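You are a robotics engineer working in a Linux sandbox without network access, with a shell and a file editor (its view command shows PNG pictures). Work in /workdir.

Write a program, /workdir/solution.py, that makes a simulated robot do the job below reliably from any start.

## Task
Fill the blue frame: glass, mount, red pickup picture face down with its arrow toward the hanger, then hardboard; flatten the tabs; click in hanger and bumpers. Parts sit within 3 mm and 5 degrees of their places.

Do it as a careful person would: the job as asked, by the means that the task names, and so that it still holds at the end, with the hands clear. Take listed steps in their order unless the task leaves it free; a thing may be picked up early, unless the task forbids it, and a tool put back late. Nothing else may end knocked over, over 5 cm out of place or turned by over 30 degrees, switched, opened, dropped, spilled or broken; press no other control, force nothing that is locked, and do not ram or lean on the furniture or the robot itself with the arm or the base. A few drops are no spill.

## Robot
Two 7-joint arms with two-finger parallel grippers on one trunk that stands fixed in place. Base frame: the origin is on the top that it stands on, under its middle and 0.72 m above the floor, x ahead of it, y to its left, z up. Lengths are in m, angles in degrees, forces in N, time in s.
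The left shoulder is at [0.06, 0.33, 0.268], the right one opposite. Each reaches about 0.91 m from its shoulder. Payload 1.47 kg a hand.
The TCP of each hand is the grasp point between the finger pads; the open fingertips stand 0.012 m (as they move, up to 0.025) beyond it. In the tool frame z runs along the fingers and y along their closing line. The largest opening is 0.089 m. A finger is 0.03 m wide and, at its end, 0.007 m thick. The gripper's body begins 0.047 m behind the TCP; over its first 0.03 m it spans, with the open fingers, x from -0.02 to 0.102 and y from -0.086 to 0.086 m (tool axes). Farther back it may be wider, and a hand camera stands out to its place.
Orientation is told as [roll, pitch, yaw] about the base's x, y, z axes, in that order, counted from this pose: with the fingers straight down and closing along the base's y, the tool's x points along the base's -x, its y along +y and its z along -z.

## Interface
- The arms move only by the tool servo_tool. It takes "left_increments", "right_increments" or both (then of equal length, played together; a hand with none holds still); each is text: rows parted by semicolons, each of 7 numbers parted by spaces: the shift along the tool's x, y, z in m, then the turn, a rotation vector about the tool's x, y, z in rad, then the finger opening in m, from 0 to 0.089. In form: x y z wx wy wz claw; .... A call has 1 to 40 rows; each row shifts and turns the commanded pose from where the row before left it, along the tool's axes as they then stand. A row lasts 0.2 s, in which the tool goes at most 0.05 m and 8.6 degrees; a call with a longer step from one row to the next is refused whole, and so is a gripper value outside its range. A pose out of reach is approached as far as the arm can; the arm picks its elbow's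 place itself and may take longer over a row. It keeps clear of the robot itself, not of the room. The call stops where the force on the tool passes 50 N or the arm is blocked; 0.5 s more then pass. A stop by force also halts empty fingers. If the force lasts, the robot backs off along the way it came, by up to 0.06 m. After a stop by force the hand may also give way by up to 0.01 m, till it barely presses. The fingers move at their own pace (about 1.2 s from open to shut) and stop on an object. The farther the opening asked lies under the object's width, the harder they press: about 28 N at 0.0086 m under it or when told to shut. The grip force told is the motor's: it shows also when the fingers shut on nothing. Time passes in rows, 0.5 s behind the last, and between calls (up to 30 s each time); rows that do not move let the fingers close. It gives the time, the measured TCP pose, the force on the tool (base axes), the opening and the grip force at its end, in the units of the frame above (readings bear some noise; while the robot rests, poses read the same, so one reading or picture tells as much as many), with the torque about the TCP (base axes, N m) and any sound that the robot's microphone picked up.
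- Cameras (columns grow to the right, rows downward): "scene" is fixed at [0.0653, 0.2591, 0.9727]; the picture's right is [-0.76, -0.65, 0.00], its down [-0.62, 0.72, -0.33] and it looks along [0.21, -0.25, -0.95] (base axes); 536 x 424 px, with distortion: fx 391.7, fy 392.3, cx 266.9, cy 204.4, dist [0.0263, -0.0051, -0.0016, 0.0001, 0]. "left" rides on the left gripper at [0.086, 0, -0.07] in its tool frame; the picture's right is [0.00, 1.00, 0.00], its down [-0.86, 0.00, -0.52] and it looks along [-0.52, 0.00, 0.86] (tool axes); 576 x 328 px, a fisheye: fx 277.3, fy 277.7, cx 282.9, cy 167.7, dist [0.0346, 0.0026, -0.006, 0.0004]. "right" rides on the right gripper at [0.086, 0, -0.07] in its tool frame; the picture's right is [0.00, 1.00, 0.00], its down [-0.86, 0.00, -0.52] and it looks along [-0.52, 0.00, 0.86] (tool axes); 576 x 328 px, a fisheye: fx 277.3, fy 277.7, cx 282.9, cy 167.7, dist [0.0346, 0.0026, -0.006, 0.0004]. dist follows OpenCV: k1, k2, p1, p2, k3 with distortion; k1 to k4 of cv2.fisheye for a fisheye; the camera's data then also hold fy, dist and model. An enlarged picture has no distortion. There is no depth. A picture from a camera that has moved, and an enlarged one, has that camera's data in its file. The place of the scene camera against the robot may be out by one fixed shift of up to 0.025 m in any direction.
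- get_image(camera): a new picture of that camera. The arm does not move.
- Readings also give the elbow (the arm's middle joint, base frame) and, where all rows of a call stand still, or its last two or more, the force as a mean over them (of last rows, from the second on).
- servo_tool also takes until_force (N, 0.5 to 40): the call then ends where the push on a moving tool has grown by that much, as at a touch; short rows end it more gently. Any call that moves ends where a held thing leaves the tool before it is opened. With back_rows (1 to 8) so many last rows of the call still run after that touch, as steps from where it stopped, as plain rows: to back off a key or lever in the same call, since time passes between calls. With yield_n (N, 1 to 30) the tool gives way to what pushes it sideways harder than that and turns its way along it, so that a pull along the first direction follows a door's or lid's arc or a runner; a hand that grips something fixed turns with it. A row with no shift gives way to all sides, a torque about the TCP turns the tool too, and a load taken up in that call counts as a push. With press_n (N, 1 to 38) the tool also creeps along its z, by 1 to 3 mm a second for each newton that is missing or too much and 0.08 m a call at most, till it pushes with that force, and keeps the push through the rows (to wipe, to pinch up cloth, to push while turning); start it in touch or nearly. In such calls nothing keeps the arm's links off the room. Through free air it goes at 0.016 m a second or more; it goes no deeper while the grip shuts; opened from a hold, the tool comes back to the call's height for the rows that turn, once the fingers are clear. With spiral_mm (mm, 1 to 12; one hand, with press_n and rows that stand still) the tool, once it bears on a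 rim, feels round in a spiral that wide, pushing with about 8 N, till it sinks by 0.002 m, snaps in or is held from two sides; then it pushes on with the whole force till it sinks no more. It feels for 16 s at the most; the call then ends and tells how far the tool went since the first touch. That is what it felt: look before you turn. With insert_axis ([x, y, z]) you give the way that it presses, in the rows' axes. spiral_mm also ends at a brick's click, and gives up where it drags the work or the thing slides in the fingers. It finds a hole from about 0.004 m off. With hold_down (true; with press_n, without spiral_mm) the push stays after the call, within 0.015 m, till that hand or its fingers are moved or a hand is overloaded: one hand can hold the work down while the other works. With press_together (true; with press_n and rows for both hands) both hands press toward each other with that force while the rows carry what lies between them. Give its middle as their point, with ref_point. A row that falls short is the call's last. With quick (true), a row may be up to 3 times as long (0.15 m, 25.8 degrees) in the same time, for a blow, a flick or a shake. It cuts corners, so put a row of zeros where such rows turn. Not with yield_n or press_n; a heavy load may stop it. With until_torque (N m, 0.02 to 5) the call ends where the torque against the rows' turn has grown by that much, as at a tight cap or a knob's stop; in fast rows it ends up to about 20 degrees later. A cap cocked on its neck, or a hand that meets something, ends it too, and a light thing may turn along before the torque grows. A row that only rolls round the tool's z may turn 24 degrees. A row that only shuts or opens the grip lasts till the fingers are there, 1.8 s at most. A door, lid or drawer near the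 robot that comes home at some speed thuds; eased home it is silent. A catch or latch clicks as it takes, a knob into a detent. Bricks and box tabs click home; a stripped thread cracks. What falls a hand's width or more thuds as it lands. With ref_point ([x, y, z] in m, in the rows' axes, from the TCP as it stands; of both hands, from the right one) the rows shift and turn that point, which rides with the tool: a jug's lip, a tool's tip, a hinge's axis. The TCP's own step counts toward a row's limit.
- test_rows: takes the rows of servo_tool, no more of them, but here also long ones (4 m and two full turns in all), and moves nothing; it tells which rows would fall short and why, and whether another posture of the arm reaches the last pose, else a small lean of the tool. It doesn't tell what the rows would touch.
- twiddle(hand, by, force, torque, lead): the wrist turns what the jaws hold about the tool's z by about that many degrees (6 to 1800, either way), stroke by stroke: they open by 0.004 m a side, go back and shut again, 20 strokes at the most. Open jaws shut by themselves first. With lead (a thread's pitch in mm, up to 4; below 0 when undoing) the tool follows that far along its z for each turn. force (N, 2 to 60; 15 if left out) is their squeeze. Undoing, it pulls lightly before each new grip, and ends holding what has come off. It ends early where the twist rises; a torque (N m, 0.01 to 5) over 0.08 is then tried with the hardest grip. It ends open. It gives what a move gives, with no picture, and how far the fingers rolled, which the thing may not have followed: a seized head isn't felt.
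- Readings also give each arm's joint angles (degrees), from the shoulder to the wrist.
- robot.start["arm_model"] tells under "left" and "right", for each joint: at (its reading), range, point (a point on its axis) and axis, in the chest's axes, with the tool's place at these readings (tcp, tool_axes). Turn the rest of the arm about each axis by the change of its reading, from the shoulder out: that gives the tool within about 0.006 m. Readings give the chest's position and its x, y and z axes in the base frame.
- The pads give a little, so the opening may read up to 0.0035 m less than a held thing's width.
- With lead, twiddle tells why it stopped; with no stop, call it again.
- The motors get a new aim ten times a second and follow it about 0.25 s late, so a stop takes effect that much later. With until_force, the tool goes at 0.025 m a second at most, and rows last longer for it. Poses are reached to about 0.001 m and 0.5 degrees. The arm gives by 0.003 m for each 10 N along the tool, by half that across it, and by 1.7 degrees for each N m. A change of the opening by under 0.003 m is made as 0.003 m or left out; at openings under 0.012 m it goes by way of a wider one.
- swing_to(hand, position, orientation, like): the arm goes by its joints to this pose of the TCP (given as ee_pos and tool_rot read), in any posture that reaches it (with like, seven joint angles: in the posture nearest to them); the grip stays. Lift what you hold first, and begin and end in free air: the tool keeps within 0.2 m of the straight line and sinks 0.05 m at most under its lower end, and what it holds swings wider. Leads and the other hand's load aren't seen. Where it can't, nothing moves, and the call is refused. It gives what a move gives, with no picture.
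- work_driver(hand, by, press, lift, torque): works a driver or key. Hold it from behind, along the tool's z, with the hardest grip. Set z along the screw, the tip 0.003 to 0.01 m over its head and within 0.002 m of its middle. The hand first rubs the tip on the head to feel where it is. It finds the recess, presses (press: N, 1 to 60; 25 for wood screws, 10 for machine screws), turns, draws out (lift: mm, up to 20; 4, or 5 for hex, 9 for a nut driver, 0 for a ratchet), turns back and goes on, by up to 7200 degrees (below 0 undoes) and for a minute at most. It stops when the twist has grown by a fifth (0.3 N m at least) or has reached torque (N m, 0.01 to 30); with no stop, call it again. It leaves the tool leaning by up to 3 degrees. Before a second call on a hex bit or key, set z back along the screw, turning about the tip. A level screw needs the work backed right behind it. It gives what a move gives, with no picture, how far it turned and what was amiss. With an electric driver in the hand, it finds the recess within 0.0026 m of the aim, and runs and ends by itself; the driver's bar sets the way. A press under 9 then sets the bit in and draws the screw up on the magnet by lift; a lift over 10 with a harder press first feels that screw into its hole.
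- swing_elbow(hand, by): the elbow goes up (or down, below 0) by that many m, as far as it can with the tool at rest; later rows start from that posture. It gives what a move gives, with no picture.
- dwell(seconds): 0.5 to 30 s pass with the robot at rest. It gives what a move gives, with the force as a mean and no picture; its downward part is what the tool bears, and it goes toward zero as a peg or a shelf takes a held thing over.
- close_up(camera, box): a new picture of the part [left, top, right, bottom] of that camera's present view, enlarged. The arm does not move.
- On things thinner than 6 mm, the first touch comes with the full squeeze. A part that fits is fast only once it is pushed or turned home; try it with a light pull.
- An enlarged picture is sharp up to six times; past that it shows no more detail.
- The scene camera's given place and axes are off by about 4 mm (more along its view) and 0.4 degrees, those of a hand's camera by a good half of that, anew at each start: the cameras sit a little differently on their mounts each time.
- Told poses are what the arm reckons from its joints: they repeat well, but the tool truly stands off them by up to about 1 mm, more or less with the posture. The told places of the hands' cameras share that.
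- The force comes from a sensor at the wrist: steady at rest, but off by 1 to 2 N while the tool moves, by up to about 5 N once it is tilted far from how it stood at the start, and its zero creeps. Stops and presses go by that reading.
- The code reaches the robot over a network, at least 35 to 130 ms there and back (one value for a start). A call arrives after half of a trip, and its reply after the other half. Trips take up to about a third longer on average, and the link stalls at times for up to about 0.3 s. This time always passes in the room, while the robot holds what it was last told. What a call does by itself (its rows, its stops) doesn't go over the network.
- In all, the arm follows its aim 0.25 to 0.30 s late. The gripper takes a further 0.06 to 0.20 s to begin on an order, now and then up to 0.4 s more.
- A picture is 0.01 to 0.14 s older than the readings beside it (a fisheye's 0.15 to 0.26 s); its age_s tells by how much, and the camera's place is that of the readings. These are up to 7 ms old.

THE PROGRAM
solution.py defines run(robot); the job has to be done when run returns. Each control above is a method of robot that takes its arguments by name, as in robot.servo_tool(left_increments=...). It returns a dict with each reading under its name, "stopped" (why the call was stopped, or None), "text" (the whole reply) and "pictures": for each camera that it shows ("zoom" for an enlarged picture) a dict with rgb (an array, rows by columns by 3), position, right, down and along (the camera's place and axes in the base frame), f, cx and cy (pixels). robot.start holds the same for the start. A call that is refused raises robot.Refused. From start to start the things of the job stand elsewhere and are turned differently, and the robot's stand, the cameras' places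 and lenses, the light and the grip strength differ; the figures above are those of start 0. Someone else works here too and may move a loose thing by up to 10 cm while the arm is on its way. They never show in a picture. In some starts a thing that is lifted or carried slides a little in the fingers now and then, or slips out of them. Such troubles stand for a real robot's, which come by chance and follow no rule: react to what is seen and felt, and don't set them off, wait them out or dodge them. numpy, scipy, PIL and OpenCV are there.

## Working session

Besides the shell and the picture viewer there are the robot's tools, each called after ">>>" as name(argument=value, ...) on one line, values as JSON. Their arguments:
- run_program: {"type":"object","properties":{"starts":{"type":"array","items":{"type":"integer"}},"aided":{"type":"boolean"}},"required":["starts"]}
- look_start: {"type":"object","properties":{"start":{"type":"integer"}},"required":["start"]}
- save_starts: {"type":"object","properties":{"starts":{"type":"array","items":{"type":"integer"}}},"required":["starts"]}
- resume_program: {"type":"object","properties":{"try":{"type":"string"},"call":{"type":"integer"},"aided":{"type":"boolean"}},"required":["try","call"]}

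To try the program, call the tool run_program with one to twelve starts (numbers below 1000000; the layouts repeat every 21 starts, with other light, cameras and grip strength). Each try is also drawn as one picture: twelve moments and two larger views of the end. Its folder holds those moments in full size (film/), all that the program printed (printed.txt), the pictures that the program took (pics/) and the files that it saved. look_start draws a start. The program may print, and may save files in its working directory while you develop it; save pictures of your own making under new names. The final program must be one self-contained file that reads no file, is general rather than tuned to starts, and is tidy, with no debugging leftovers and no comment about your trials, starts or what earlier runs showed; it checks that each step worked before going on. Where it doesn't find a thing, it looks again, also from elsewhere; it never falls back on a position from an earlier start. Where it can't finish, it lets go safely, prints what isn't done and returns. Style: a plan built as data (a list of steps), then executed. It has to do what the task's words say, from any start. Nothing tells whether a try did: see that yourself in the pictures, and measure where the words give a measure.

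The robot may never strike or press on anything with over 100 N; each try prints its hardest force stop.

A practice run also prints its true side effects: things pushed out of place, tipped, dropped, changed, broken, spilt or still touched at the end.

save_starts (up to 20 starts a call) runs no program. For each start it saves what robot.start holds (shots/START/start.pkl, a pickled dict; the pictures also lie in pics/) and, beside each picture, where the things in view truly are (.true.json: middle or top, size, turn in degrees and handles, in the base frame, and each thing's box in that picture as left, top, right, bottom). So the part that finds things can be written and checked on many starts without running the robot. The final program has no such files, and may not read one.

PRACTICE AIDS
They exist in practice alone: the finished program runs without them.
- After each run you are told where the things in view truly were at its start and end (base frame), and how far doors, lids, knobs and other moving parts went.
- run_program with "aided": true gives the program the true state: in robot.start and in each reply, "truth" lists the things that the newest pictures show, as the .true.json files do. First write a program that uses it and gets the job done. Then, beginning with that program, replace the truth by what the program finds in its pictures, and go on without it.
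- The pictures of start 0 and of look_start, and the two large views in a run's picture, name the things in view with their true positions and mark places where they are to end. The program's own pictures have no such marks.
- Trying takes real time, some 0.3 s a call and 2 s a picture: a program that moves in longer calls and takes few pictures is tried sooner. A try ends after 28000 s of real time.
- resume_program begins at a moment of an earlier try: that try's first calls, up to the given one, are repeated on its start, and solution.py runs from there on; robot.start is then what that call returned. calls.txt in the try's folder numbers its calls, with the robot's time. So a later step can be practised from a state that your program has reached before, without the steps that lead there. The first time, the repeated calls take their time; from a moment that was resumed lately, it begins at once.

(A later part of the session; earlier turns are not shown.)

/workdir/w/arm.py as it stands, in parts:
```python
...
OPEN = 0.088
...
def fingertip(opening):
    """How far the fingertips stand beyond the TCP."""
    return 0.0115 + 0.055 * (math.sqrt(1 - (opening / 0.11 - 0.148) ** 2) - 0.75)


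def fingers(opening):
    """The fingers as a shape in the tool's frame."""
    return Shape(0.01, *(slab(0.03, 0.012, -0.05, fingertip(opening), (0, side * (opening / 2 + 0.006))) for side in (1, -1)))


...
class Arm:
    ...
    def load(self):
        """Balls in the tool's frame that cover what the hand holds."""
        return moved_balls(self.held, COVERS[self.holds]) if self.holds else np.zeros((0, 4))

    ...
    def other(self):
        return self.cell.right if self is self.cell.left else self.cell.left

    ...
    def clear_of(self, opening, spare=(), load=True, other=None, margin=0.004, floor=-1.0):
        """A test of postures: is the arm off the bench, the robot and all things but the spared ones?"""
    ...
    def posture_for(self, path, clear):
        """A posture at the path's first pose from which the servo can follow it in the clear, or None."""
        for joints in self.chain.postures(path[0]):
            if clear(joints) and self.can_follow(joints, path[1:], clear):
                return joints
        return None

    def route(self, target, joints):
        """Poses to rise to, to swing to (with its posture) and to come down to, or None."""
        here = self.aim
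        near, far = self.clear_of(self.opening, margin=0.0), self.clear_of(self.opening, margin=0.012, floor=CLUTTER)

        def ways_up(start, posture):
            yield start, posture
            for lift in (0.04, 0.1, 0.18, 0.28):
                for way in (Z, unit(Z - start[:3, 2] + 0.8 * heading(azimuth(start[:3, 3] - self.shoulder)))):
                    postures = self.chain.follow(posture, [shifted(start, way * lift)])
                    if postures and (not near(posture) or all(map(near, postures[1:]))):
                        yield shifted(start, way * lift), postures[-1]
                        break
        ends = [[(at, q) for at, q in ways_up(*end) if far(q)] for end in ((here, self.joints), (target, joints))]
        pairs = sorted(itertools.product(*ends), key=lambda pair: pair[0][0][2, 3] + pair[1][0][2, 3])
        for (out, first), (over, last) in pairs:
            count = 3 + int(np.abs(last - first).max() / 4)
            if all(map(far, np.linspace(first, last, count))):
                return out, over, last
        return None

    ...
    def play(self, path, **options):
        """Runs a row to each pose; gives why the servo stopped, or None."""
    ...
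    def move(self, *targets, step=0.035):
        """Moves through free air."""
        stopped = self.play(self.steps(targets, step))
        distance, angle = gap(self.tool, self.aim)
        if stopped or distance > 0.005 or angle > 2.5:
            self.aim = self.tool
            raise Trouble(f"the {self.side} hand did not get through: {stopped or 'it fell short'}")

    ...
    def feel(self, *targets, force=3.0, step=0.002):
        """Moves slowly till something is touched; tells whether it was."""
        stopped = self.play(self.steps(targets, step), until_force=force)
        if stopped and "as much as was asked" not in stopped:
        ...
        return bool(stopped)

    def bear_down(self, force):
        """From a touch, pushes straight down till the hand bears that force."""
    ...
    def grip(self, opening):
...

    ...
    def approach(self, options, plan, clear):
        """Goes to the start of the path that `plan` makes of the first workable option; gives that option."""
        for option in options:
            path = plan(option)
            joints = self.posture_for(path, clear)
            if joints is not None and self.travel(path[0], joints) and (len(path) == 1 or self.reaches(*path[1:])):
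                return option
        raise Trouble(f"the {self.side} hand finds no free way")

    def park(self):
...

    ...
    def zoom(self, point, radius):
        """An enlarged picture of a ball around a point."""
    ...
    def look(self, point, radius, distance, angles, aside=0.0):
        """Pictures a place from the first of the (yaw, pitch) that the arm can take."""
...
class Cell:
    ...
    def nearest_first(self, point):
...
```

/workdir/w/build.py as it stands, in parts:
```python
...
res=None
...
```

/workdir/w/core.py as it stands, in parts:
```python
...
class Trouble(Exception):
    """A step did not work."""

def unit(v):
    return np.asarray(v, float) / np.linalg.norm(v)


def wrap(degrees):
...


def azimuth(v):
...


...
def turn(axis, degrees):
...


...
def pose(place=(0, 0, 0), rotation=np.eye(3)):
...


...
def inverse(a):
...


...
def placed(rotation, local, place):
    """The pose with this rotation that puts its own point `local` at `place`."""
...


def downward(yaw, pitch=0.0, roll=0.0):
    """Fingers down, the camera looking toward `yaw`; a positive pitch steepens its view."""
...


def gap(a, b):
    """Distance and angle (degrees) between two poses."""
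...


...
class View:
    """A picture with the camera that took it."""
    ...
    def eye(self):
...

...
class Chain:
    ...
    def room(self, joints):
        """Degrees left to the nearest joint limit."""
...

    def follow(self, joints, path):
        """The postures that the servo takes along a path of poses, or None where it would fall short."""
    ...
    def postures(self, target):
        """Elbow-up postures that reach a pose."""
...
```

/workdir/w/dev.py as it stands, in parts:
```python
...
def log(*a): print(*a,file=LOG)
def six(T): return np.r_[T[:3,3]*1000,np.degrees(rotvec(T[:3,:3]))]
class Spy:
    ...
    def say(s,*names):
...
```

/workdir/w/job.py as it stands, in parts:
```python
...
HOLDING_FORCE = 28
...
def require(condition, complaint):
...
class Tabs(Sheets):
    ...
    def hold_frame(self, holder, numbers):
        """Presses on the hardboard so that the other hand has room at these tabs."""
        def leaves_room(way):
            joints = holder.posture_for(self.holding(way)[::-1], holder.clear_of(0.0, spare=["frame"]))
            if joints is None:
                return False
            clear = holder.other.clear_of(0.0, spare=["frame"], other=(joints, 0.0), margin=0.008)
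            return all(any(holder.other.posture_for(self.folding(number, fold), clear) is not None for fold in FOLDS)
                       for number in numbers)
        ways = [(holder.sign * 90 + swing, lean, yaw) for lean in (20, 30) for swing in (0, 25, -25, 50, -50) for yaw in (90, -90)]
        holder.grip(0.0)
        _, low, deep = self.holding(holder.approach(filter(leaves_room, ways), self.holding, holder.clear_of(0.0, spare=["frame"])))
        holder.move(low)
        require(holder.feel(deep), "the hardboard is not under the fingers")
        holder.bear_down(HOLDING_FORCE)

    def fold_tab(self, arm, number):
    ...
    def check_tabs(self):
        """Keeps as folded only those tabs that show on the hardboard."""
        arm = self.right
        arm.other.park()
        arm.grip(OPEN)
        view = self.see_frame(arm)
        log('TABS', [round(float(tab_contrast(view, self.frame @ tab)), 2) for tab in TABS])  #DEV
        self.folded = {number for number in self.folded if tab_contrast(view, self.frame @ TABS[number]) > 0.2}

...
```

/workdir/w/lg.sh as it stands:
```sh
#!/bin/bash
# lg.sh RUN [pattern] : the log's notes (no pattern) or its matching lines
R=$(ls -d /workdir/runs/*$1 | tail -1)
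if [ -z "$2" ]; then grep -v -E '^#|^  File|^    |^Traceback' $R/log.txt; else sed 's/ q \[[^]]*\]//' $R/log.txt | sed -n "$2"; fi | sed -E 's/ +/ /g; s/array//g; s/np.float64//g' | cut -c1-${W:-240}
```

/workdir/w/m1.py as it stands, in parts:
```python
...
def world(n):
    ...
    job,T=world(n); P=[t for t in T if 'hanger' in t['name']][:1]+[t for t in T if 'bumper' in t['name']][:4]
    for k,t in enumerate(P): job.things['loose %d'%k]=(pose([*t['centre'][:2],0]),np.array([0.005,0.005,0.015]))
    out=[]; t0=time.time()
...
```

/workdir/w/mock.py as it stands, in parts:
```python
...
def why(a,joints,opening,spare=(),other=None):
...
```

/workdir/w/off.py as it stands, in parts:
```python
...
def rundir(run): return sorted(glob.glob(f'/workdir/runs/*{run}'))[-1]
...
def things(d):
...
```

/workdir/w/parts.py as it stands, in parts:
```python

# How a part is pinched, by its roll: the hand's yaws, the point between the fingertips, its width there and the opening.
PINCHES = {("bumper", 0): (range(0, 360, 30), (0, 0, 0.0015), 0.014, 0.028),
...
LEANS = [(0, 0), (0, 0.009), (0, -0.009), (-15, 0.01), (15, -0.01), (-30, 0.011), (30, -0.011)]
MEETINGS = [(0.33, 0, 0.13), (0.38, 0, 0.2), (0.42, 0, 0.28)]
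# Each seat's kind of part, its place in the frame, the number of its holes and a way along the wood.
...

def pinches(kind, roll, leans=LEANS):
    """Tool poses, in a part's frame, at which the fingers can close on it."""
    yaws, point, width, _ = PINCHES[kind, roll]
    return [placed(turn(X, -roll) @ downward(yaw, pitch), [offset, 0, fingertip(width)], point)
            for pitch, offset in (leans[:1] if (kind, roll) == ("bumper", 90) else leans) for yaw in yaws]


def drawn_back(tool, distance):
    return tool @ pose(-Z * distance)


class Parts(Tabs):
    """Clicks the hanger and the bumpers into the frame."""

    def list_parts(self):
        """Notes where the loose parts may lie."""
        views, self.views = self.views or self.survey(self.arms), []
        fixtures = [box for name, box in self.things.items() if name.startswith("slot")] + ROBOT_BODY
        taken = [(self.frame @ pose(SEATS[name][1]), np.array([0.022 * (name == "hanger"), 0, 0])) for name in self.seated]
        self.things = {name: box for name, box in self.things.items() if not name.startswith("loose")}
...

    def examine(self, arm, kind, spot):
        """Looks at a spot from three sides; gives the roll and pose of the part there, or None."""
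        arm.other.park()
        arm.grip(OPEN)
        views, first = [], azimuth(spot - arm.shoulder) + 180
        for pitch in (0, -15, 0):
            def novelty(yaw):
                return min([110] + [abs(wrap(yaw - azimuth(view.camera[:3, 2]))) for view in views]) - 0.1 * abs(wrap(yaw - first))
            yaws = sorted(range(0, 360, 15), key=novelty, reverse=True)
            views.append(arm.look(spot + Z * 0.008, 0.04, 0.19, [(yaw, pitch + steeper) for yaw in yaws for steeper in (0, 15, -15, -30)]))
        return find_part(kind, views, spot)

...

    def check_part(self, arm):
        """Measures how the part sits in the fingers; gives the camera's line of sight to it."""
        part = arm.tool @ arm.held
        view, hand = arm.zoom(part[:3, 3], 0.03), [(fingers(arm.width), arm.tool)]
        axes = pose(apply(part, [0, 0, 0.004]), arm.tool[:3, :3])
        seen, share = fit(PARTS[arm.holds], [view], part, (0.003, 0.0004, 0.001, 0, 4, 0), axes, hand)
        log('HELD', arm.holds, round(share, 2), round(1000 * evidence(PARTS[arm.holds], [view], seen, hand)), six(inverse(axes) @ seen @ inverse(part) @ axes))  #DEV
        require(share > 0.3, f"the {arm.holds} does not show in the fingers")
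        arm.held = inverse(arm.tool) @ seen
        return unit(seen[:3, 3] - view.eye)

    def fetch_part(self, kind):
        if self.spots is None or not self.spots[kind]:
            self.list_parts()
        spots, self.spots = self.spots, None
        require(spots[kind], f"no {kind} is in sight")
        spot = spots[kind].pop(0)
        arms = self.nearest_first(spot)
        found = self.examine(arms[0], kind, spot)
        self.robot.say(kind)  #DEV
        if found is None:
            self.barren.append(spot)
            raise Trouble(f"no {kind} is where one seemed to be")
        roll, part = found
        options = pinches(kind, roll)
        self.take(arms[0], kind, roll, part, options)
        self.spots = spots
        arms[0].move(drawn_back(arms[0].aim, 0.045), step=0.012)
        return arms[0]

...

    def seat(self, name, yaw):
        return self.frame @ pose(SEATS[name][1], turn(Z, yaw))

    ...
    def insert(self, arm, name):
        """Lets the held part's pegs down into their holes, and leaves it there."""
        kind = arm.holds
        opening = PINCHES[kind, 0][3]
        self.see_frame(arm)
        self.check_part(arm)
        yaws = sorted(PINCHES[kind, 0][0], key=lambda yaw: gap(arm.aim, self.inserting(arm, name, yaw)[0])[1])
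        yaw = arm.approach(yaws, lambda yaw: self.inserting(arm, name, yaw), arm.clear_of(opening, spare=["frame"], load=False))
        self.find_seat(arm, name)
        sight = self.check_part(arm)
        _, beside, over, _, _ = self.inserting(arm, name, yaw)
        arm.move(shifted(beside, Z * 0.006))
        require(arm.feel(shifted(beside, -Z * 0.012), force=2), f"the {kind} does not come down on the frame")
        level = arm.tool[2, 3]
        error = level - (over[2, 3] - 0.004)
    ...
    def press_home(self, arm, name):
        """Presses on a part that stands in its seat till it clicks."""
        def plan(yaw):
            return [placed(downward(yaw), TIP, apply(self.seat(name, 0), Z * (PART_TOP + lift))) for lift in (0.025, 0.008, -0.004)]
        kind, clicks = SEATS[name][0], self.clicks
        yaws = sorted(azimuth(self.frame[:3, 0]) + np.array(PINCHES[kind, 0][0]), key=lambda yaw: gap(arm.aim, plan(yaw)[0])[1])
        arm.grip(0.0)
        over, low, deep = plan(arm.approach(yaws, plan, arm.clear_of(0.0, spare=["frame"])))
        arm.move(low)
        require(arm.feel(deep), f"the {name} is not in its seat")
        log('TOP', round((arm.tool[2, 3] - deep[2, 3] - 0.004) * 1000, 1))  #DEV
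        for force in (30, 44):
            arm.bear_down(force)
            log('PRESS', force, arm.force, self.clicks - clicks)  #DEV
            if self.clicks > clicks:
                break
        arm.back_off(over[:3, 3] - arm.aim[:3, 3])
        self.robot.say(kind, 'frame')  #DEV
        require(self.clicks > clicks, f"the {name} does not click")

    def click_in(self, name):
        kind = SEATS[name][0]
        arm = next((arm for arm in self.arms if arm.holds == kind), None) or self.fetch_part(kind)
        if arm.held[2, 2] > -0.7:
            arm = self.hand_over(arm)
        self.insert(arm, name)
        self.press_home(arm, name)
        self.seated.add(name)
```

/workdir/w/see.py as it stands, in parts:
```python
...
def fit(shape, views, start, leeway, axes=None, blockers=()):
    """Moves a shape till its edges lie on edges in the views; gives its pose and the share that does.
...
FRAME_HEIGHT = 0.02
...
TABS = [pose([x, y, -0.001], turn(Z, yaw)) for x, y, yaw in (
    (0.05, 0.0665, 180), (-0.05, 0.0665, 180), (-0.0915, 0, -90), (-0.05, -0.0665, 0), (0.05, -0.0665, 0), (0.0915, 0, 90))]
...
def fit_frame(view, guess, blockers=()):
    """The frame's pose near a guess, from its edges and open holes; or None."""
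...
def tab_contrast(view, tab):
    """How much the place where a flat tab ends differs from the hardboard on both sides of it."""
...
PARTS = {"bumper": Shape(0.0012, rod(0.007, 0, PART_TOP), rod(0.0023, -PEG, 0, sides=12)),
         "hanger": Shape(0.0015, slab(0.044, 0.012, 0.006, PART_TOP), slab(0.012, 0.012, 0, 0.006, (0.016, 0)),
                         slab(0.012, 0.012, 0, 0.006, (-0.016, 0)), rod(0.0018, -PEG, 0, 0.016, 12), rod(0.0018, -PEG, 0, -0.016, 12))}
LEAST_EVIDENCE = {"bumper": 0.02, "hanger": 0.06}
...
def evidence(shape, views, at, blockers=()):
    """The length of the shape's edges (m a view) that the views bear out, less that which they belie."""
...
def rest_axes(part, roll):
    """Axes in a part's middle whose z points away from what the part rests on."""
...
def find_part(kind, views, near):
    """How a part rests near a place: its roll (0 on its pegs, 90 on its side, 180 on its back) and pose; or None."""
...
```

```bash
cd /workdir; cat > w/m3.py <<'E'
import sys; a=sys.argv; sys.argv=sys.argv[:1]; __name__='x'
exec(open('/workdir/w/m1.py').read())
job,T=world(0)
c=np.array([0.133,-0.286,0.008]); part=placed(np.eye(3),[0,0,0.0015],c)
for arm in job.arms:
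  for pitch,off in ((0,0.009),(0,-0.009),(-15,.01),(15,-.01),(-30,.011),(30,-.011),(-40,0.012),(40,-.012)):
    best=[]
    for yaw in range(0,360,15):
        g=part@placed(downward(yaw,pitch),[off,0,fingertip(0.014)],[0,0,0.0015])
        Q=arm.chain.postures(drawn_back(g,0.045))
        for q in Q:
            P=arm.chain.follow(q,[g])
            if P is None: best.append((-500,yaw,'nofollow')); continue
            w={**why(arm,q,0.028),**why(arm,P[-1],0.028)}
            best.append((min(w.values(),default=0),yaw,w,np.round(P[-1]).tolist()))
    best.sort(key=lambda b:-b[0]); print(arm.side,pitch,off,best[:1])
E
python w/m3.py; grep -h -A12 'near the right' /dev/null; ls runs | head -20
```

```text
left 0 0.009 [(-56.4, 60, {'body': -4.3, 'bases': -44.7, 'partner': -56.4}, [83.0, 41.0, 0.0, 92.0, -0.0, 47.0, -37.0])]
left 0 -0.009 [(-55.4, 210, {'body': -5.1, 'bases': -24.5, 'partner': -55.4}, [82.0, 42.0, 0.0, 90.0, -0.0, 48.0, 112.0])]
left -15 0.01 [(-10.8, 210, {'partner': -10.8, 'bases': -3.0}, [79.0, 40.0, 1.0, 95.0, 21.0, 42.0, 95.0])]
left 15 -0.01 [(-25.0, 90, {'body': -4.3, 'bases': -23.3, 'partner': -25.0}, [83.0, 36.0, 0.0, 106.0, 4.0, 23.0, -11.0])]
left -30 0.011 [(-7.0, 195, {'low': -7.0, 'bases': -6.5}, [73.0, 44.0, 1.0, 89.0, 37.0, 54.0, 65.0])]
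left 30 -0.011 [(-14.0, 90, {'bases': -14.0}, [65.0, 35.0, 13.0, 117.0, -38.0, -1.0, 22.0])]
left -40 0.012 [(-26.6, 165, {'low': -26.6, 'bases': -9.6}, [71.0, 66.0, -1.0, 50.0, 33.0, 89.0, 47.0])]
left 40 -0.012 [(-11.2, 90, {'bases': -11.2}, [78.0, 36.0, -1.0, 124.0, -25.0, -21.0, 14.0])]
right 0 0.009 []
right 0 -0.009 []
right -15 0.01 []
right 15 -0.01 []
right -30 0.011 [(-500, 165, 'nofollow')]
right 30 -0.011 [(-500, 0, 'nofollow')]
right -40 0.012 [(-26.6, 150, {'low': -26.6, 'bases': -11.5, 'sh': -6.5}, [-9.0, -17.0, 1.0, 176.0, 17.0, 60.0, 9.0])]
right 40 -0.012 [(-11.2, 90, {'bases': -11.2, 'sh': -4.6}, [69.0, -16.0, -1.0, 175.0, -16.0, 60.0, 171.0])]
002_start1
004_start4
005_start4
006_start4
007_start3
007_start4
008_start4
009_start4
010_start4
011_start4
012_start4
013_start4
014_start4
015_start4
016_start4
017_start4
018_start0
018_start8
019_start11
019_start16
```

```bash
cd /workdir; python - <<'E'
s=open('w/core.py').read()
s=s.replace('''def unit(v):''','''class NoWay(Trouble):
    """An arm cannot get to a place."""


def unit(v):''')
open('w/core.py','w').write(s)
s=open('w/arm.py').read()
s=s.replace('''raise Trouble(f"the {self.side} hand finds no free way")''','''raise NoWay(f"the {self.side} hand finds no free way")''')
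s=s.replace('''        ends = [[(at, q) for at, q in ways_up(*end) if far(q)] for end in ((here, self.joints), (target, joints))]
''','''        outs = [(at, q) for at, q in ways_up(here, self.joints) if far(q)]
        overs = [(at, q) for at, q in ways_up(target, joints) if far(q) and self.chain.room(q) > 10]
''').replace("itertools.product(*ends)","itertools.product(outs, overs)")
open('w/arm.py','w').write(s)

s=open('w/parts.py').read()
i=s.index('# How a part is pinched'); j=s.index('MEETINGS =')
s=s[:i]+'''# Where fingers close on a part: the hand's yaws, the point between the fingertips and the part's width there.
Pinch = collections.namedtuple("Pinch", "yaws point width")
ANY_YAW = range(0, 360, 15)
# By kind and roll: the pinch that leads on to the seat, and the one that serves only to carry the part into the open.
PINCHES = {("bumper", 0): [Pinch(ANY_YAW, (0, 0, 0.0015), 0.014)],
           ("bumper", 90): [Pinch((-90,), (0, -0.004, -0.0165), 0.0046), Pinch((90, -90), (0, -0.004, 0.0045), 0.014)],
           ("bumper", 180): [Pinch(ANY_YAW, (0, 0, 0.001), 0.0046)],
           ("hanger", 0): [Pinch((0, 180), (0, 0, 0.0015), 0.012), Pinch((90, -90), (0, 0, 0.0015), 0.044)],
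           ("hanger", 90): [Pinch((-90,), (0, -0.003, 0.0045), 0.044), Pinch((90,), (0, -0.003, 0.0045), 0.044),
                            *(Pinch((0, 180), (x, -0.003, 0.0015), 0.015) for x in (0.016, -0.016))],
           ("hanger", 180): [Pinch((90, -90), (0, 0, 0.006), 0.044), Pinch((0, 180), (0, 0, 0.006), 0.012)]}
# The hand's pitch, and where along the fingers' width the part then sits.
LEANS = [(0, 0), (0, 0.009), (0, -0.009)] + [(-side * pitch, side * offset) for pitch in (15, 22, 30)
                                             for offset in (0.01, 0.004) for side in (1, -1)]
'''+s[j:]
i=s.index('def pinches('); j=s.index('def drawn_back')
s=s[:i]+'''def grips(pinch, roll, leans=LEANS):
    """Tool poses, in a part's frame, at which the fingers close on it."""
    rest = turn(X, -roll)
    for pitch, offset in leans if pinch.point[2] > 0 else leans[:1]:
        corner = (0.015 - abs(offset)) * abs(math.sin(math.radians(pitch)))
        for yaw in pinch.yaws:
            yield placed(rest @ downward(yaw, pitch), [offset, 0, fingertip(pinch.width)], pinch.point + rest[:, 2] * max(0, corner - 0.002))


def opening_for(width):
    return width + (0.014 if width > 0.01 else 0.0075)


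'''+s[j:]
open('w/parts.py','w').write(s)
s=open('w/core.py').read()
s='import collections\n'+s
open('w/core.py','w').write(s)
E
cat > w/m4.py <<'E'
import sys; A=sys.argv[1:]; sys.argv=sys.argv[:1]; __name__='x'
exec(open('/workdir/w/m1.py').read())
def attempt(job,kind,roll,part,spare):
    for k,pinch in enumerate(PINCHES[kind,roll]):
        for a in job.nearest_first(part[:3,3]):
            a.other.park(); op=opening_for(pinch.width); a.grip(op); opts=list(grips(pinch,roll))
            try: p=a.approach(opts,lambda p:[drawn_back(part@p,b) for b in (.045,0)],a.clear_of(op,spare,margin=0.002))
            except NoWay: continue
            i=[o is p for o in opts].index(True)//len(pinch.yaws)
            return '%s%s%d/%d'%(kind[0],a.side[0].upper(),k,i)
    return 'FAIL'
for n in map(int,A):
    job,T=world(n); P=[t for t in T if 'hanger' in t['name']][:1]+[t for t in T if 'bumper' in t['name']][:4]
    for k,t in enumerate(P): job.things['loose %d'%k]=(pose([*t['centre'][:2],0]),np.array([0.005,0.005,0.015]))
    out=[]; t0=time.time()
    for k,t in enumerate(P):
        kind=t['name'].split()[1]; c=np.array(t['centre'])
        for flip in ((0,180) if t['tilt']==90 else (0,)):
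            out.append(attempt(job,kind,t['tilt'],placed(turn(Z,t['yaw']+flip)@turn(X,t['tilt']),[0,0,0.0015],c),['loose %d'%k]))
        del job.things['loose %d'%k]
    print(n,out,'%.0fs'%(time.time()-t0),flush=True)
E
(python w/m4.py 0 1 2 3 4 5 6 7 8 9 10 > w/m1a.txt 2>&1 &) ; python w/m4.py 11 12 13 14 15 16 17 18 19 20 > w/m1b.txt 2>&1; sleep 25; cat w/m1a.txt w/m1b.txt
```

```text
0 ['hR0/0', 'hR0/0', 'bR0/1', 'bR0/0', 'bL0/9', 'bR0/0'] 4s
1 ['hL0/8', 'hL0/0', 'bR0/0', 'bR0/7', 'bR0/0', 'bR0/0'] 2s
2 ['hR0/3', 'hR0/4', 'bR0/0', 'bR0/0', 'bR0/0', 'bR0/0'] 1s
3 ['hL1/5', 'hL0/9', 'bL0/0', 'bR0/0', 'bR0/0', 'bR0/0'] 1s
4 ['hR0/3', 'hR0/1', 'bR0/0', 'bR0/7', 'bR0/3', 'bR0/7'] 3s
5 ['hR0/3', 'hR0/4', 'bL0/0', 'bR0/0', 'bR0/0', 'bR0/0'] 1s
6 ['hR0/0', 'hL0/4', 'bR0/3', 'bR0/0', 'bR0/0', 'bR0/0'] 1s
7 ['hR0/0', 'hR0/0', 'bR0/0', 'bL0/0', 'bL0/0', 'bL0/0'] 1s
8 ['hL0/3', 'hR0/12', 'bR0/0', 'bR0/0', 'bR0/0', 'bR0/0'] 1s
9 ['hR0/0', 'hR0/0', 'bR0/0', 'bR0/0', 'bR0/0', 'bR0/0'] 1s
10 ['hR0/12', 'hL0/3', 'bR0/0', 'bR0/0', 'bR0/3', 'bR0/0'] 1s
11 ['hR0/3', 'bR0/0', 'bR0/0', 'bR0/0', 'bL0/0'] 1s
12 ['hR0/0', 'hR0/0', 'bL0/0', 'bR0/0', 'bR0/0', 'bR0/3'] 1s
13 ['hR0/0', 'hR0/0', 'bR0/0', 'bR0/3', 'bR0/3', 'bR0/0'] 1s
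14 ['hR0/0', 'hR0/0', 'bR0/0', 'bR0/0', 'bR0/5', 'bR0/3'] 2s
15 ['hR0/0', 'hR0/0', 'bR0/0', 'bR0/0', 'bR0/0', 'bR0/0'] 2s
16 ['hL0/0', 'hL0/0', 'bR0/0', 'bR0/3', 'bL0/0', 'bR0/3'] 1s
17 ['hL0/7', 'hR0/6', 'bR0/3', 'bR0/1', 'bR0/3', 'bL0/3'] 2s
18 ['hR0/0', 'hR0/0', 'bR0/0', 'bR0/0', 'bR0/3', 'bL0/2'] 1s
19 ['hR0/12', 'hL0/8', 'bR0/0', 'bR0/0', 'bR0/0', 'bR0/0'] 1s
20 ['hR0/0', 'hR0/0', 'bR0/0', 'bR0/3', 'bR0/1', 'bR0/0'] 1s
```

```bash
cd /workdir; python - <<'E'
s=open('w/parts.py').read()
i=s.index('    def examine('); j=s.index('    def check_part(')
s=s[:i]+'''    def examine(self, kind, spot):
        """Looks at a spot from three sides; gives the roll and pose of the part there, or None."""
        def from_sides(arm):
            arm.grip(OPEN)
            views, first = [], azimuth(spot - arm.shoulder) + 180
            for pitch in (0, -15, 0):
                def novelty(yaw):
                    return min([110] + [abs(wrap(yaw - azimuth(view.camera[:3, 2]))) for view in views]) - 0.1 * abs(wrap(yaw - first))
                angles = [(yaw, pitch + steeper) for yaw in sorted(ANY_YAW, key=novelty, reverse=True) for steeper in (0, 15, -15, -30)]
                views.append(arm.look(spot + Z * 0.008, 0.04, 0.19, angles))
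            return views
        return find_part(kind, self.with_either_arm(spot, from_sides), spot)

    def take(self, arm, kind, roll, part, width, options, blockers=()):
        """Closes a hand on a part that lies on the bench or in the other hand."""
        opening = opening_for(width)
        own = [name for name, (at, _) in self.things.items() if name.startswith("loose") and np.hypot(*(at - part)[:2, 3]) < 0.018]
        spare = own + ["frame"] * bool(part[2, 3] > FRAME_HEIGHT)
        leeway = (0.003, 0.003, 0, 0, 0, 0 if kind == "bumper" and roll != 90 else 3)
        arm.grip(opening)
        for _ in range(4):
            grip = arm.approach(options, lambda grip: [drawn_back(part @ grip, back) for back in (0.045, 0)],
                                arm.clear_of(opening, spare, margin=0.002))
            view, hands = arm.zoom(part[:3, 3], 0.04), [*blockers, (fingers(opening), arm.tool)]
            before = part  #DEV
            part = fit(PARTS[kind], [view], part, leeway, rest_axes(part, roll), hands)[0]
            log('HOVER', arm.side, kind, round(1000 * evidence(PARTS[kind], [view], part, hands)), six(inverse(before) @ part))  #DEV
            require(evidence(PARTS[kind], [view], part, hands) > 0.5 * LEAST_EVIDENCE[kind], f"the {kind} is no longer there")
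            arm.move(drawn_back(part @ grip, 0.022))
            arm.feel(part @ grip)
            log('DOWN', six(inverse(part @ grip) @ arm.tool))  #DEV
            if (inverse(arm.tool) @ part @ grip)[2, 3] < 0.0032:
                break
            arm.move(drawn_back(part @ grip, 0.045))
            options = [other for other in options if gap(other, grip)[0] > 0.005 or abs(other[:3, 1] @ grip[:3, 1]) < 0.8]
        else:
            raise NoWay(f"something is in the fingers' way at the {kind}")
        arm.grip(0.0)
        log('WIDTH', arm.width * 1000)  #DEV
        if not 0.7 * width < arm.width < width + 0.002:
            arm.grip(opening)
            raise Trouble(f"the fingers did not close on the {kind}")
        arm.holds, arm.held = kind, inverse(arm.tool) @ part
        arm.held[1, 3] = inverse(grip)[1, 3]
        for name in own:
            del self.things[name]
        return arm

'''+s[j:]
i=s.index('    def fetch_part('); j=s.index('    def seat(')
s=s[:i]+'''    def pick_part(self, kind):
        """Lifts a loose part; gives the arm, and whether its pinch leads on to the seat."""
        if self.spots is None or not self.spots[kind]:
            self.list_parts()
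        spots, self.spots = self.spots, None
        require(spots[kind], f"no {kind} is in sight")
        spot = spots[kind].pop(0)
        found = self.examine(kind, spot)
        self.robot.say(kind)  #DEV
        if found is None:
            self.barren.append(spot)
            raise Trouble(f"no {kind} is where one seemed to be")
        roll, part = found
        for number, pinch in enumerate(PINCHES[kind, roll]):
            with contextlib.suppress(NoWay):
                arm = self.with_either_arm(spot, lambda arm: self.take(arm, kind, roll, part, pinch.width, list(grips(pinch, roll))))
                arm.move(drawn_back(arm.aim, 0.045), step=0.012)
                self.spots = spots
                return arm, number == 0
        raise Trouble(f"the {kind} is out of the fingers' reach")

    def set_down(self, arm):
        """Lays the held part on the hardboard, where either hand can take it from any side."""
        kind, opening = arm.holds, opening_for(arm.width)
        roll = min((0, 90, 180, 270), key=lambda roll: rest_axes(arm.held, roll)[2, 2])

        def plan(yaw):
            return [placed(turn(Z, yaw) @ turn(X, roll), [0, 0, 0.0015], self.frame[:3, 3] + Z * lift) @ inverse(arm.held)
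                    for lift in (0.05, 0.02, -0.002)]
        arm.other.park()
        over, low, deep = plan(arm.approach(ANY_YAW, plan, arm.clear_of(opening, spare=["frame"], load=False)))
        arm.move(low)
        arm.feel(deep, force=2)
        arm.grip(opening)
        arm.holds = None
        arm.move(over, step=0.012)
        if self.spots is not None:
            self.spots[kind].insert(0, self.frame[:3, 3])

    def meeting(self, giver):
        """The giver's pose from which the other hand gets its part by the head, and that hand's grips; or None."""
        taker, pinch = giver.other, PINCHES[giver.holds, 0][0]
        for place, lean in itertools.product(MEETINGS, (45, 60, 30, 88, 75)):
            tool = placed(downward(-90 * giver.sign, -lean), giver.held[:3, 3], place)
            part = tool @ giver.held
            joints = giver.posture_for([tool, drawn_back(tool, 0.06)], giver.clear_of(giver.width))
            if part[2, 2] > -0.1 and joints is not None:
                clear = taker.clear_of(opening_for(pinch.width), other=(joints, giver.width), margin=0.008)
                options = [grip for grip in grips(pinch, 0, LEANS[:1])
                           if taker.posture_for([drawn_back(part @ grip, back) for back in (0.045, 0)], clear) is not None]
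                if options:
                    return tool, options
        return None

    def hand_over(self, giver):
        """Passes a part to the other hand, which takes it by the head; tells whether there was a way."""
        taker, kind = giver.other, giver.holds
        taker.park()
        meeting = self.meeting(giver)
        if meeting is None:
            return False
        giver.approach(meeting[:1], lambda at: [at, drawn_back(at, 0.06)], giver.clear_of(giver.width))
        self.check_part(giver)
        self.take(taker, kind, 0, giver.tool @ giver.held, PINCHES[kind, 0][0].width, meeting[1], [(fingers(giver.width), giver.tool)])
        giver.grip(giver.width + 0.014)
        giver.holds = None
        giver.move(drawn_back(giver.aim, 0.06), step=0.015)
        giver.park()
        return True

    def fetch_part(self, kind):
        """Gets a part into a hand, held by its head with the pegs ahead; gives that arm."""
        for _ in range(3):
            arm, leads_on = self.pick_part(kind)
            if by_the_head(arm):
                return arm
            if leads_on and self.hand_over(arm):
                return arm.other
            self.set_down(arm)
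        raise Trouble(f"the {kind} cannot be taken by its head")

'''+s[j:]
s=s.replace('''        kind = arm.holds
        opening = PINCHES[kind, 0][3]
''','''        kind, opening = arm.holds, opening_for(arm.width)
''').replace("PINCHES[kind, 0][0], key","PINCHES[kind, 0][0].yaws, key").replace("np.array(PINCHES[kind, 0][0])","np.array(PINCHES[kind, 0][0].yaws)")
s=s.replace('''        if arm.held[2, 2] > -0.7:
            arm = self.hand_over(arm)
''','')
s=s.replace('''class Parts(Tabs):''','''def by_the_head(arm):
    return arm.held[2, 2] < -0.7 and arm.width < 0.02


class Parts(Tabs):''')
open('w/parts.py','w').write(s)
s=open('w/arm.py').read()
s+='''
    def with_either_arm(self, point, action):
        """Does something at a place with the nearer arm, or with the other where that finds no way."""
        near, far = self.nearest_first(point)
        with contextlib.suppress(NoWay):
            far.park()
            return action(near)
        near.park()
        return action(far)
'''
open('w/arm.py','w').write(s)
s=open('w/core.py').read()
s=s.replace('import collections\n','import collections\nimport contextlib\n')
open('w/core.py','w').write(s)
E
python w/build.py
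```

```text
(no output)
```

>>> run_program(starts=[4], aided=true)

```text
start 4: the program ran to its end; ended at 492 s after 295 calls; force stops 0; side effects: none; picture: runs/027_start4/film.png
truly, at the start (base frame, m): blue frame middle [0.295, 0.01, 0.011], turned 90.0 degrees; glass pane middle [0.332, 0.285, 0.069], turned 90.0 degrees; window mount middle [0.294, 0.285, 0.069], turned 90.0 degrees; red pickup picture middle [0.256, 0.285, 0.069], turned 90.0 degrees; small hardboard back middle [0.218, 0.285, 0.069], turned 90.0 degrees; wall bumper middle [0.389, -0.174, 0.008], turned -91.0 degrees; wall bumper middle [0.146, -0.228, 0.008], turned 132.0 degrees; wall bumper middle [0.194, -0.208, 0.008], turned -108.0 degrees; wall bumper middle [0.187, -0.254, 0.008], turned 74.0 degrees; brass hanger middle [0.178, -0.151, 0.006], turned 9.0 degrees; left steel tab middle [0.295, -0.083, 0.026], turned to 100.0 degrees (shut 0.0, open 100.0); right steel tab middle [0.295, 0.103, 0.026], turned to 100.0 degrees (shut 0.0, open 100.0); far left steel tab middle [0.227, -0.04, 0.026], turned to 100.0 degrees (shut 0.0, open 100.0); far right steel tab middle [0.227, 0.06, 0.026], turned to 100.0 degrees (shut 0.0, open 100.0); scrap tray middle [0.29, -0.5, 0.013], turned 90.0 degrees
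truly, at the end (base frame, m): blue frame middle [0.286, -0.01, 0.011], turned 94.0 degrees; glass pane middle [0.287, -0.009, 0.011], turned 94.0 degrees; window mount middle [0.287, -0.01, 0.013], turned 94.0 degrees; red pickup picture middle [0.287, -0.009, 0.014], turned 94.0 degrees; small hardboard back middle [0.287, -0.009, 0.016], turned 94.0 degrees; wall bumper middle [0.389, -0.174, 0.008], turned -91.0 degrees; wall bumper middle [0.146, -0.228, 0.008], turned 132.0 degrees; wall bumper middle [0.194, -0.208, 0.008], turned -108.0 degrees; wall bumper middle [0.187, -0.254, 0.008], turned 74.0 degrees; brass hanger middle [0.178, -0.151, 0.006], turned 9.0 degrees; far right steel tab middle [0.224, 0.036, 0.019], turned to -0.0 degrees (shut 0.0, open 100.0); far left steel tab middle [0.222, -0.064, 0.026], turned to 100.0 degrees (shut 0.0, open 100.0); right steel tab middle [0.28, 0.083, 0.026], turned to 99.9 degrees (shut 0.0, open 100.0); near right steel tab middle [0.343, 0.044, 0.024], turned to 38.8 degrees (shut 0.0, open 100.0); left steel tab middle [0.292, -0.102, 0.026], turned to 100.0 degrees (shut 0.0, open 100.0); near left steel tab middle [0.357, -0.055, 0.026], turned to 100.0 degrees (shut 0.0, open 100.0)
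truly, parts that move: left steel tab turns from 0 (shut) to 100 (open) degrees: 100 at the start, 100 to 100 on the way, 100 at the end; right steel tab turns from 0 (shut) to 100 (open) degrees: 100 at the start, 99.7 to 100 on the way, 99.9 at the end; far left steel tab turns from 0 (shut) to 100 (open) degrees: 100 at the start, 100 to 100 on the way, 100 at the end; far right steel tab turns from 0 (shut) to 100 (open) degrees: 100 at the start, -0 to 100 on the way, -0 at the end; near left steel tab turns from 0 (shut) to 100 (open) degrees: 100 at the start, 100 to 100 on the way, 100 at the end; near right steel tab turns from 0 (shut) to 100 (open) degrees: 100 at the start, 38.8 to 100 on the way, 38.8 at the end
FAILED flatten_tabs [] Trouble('not all tabs lie flat')
end 492.0
```

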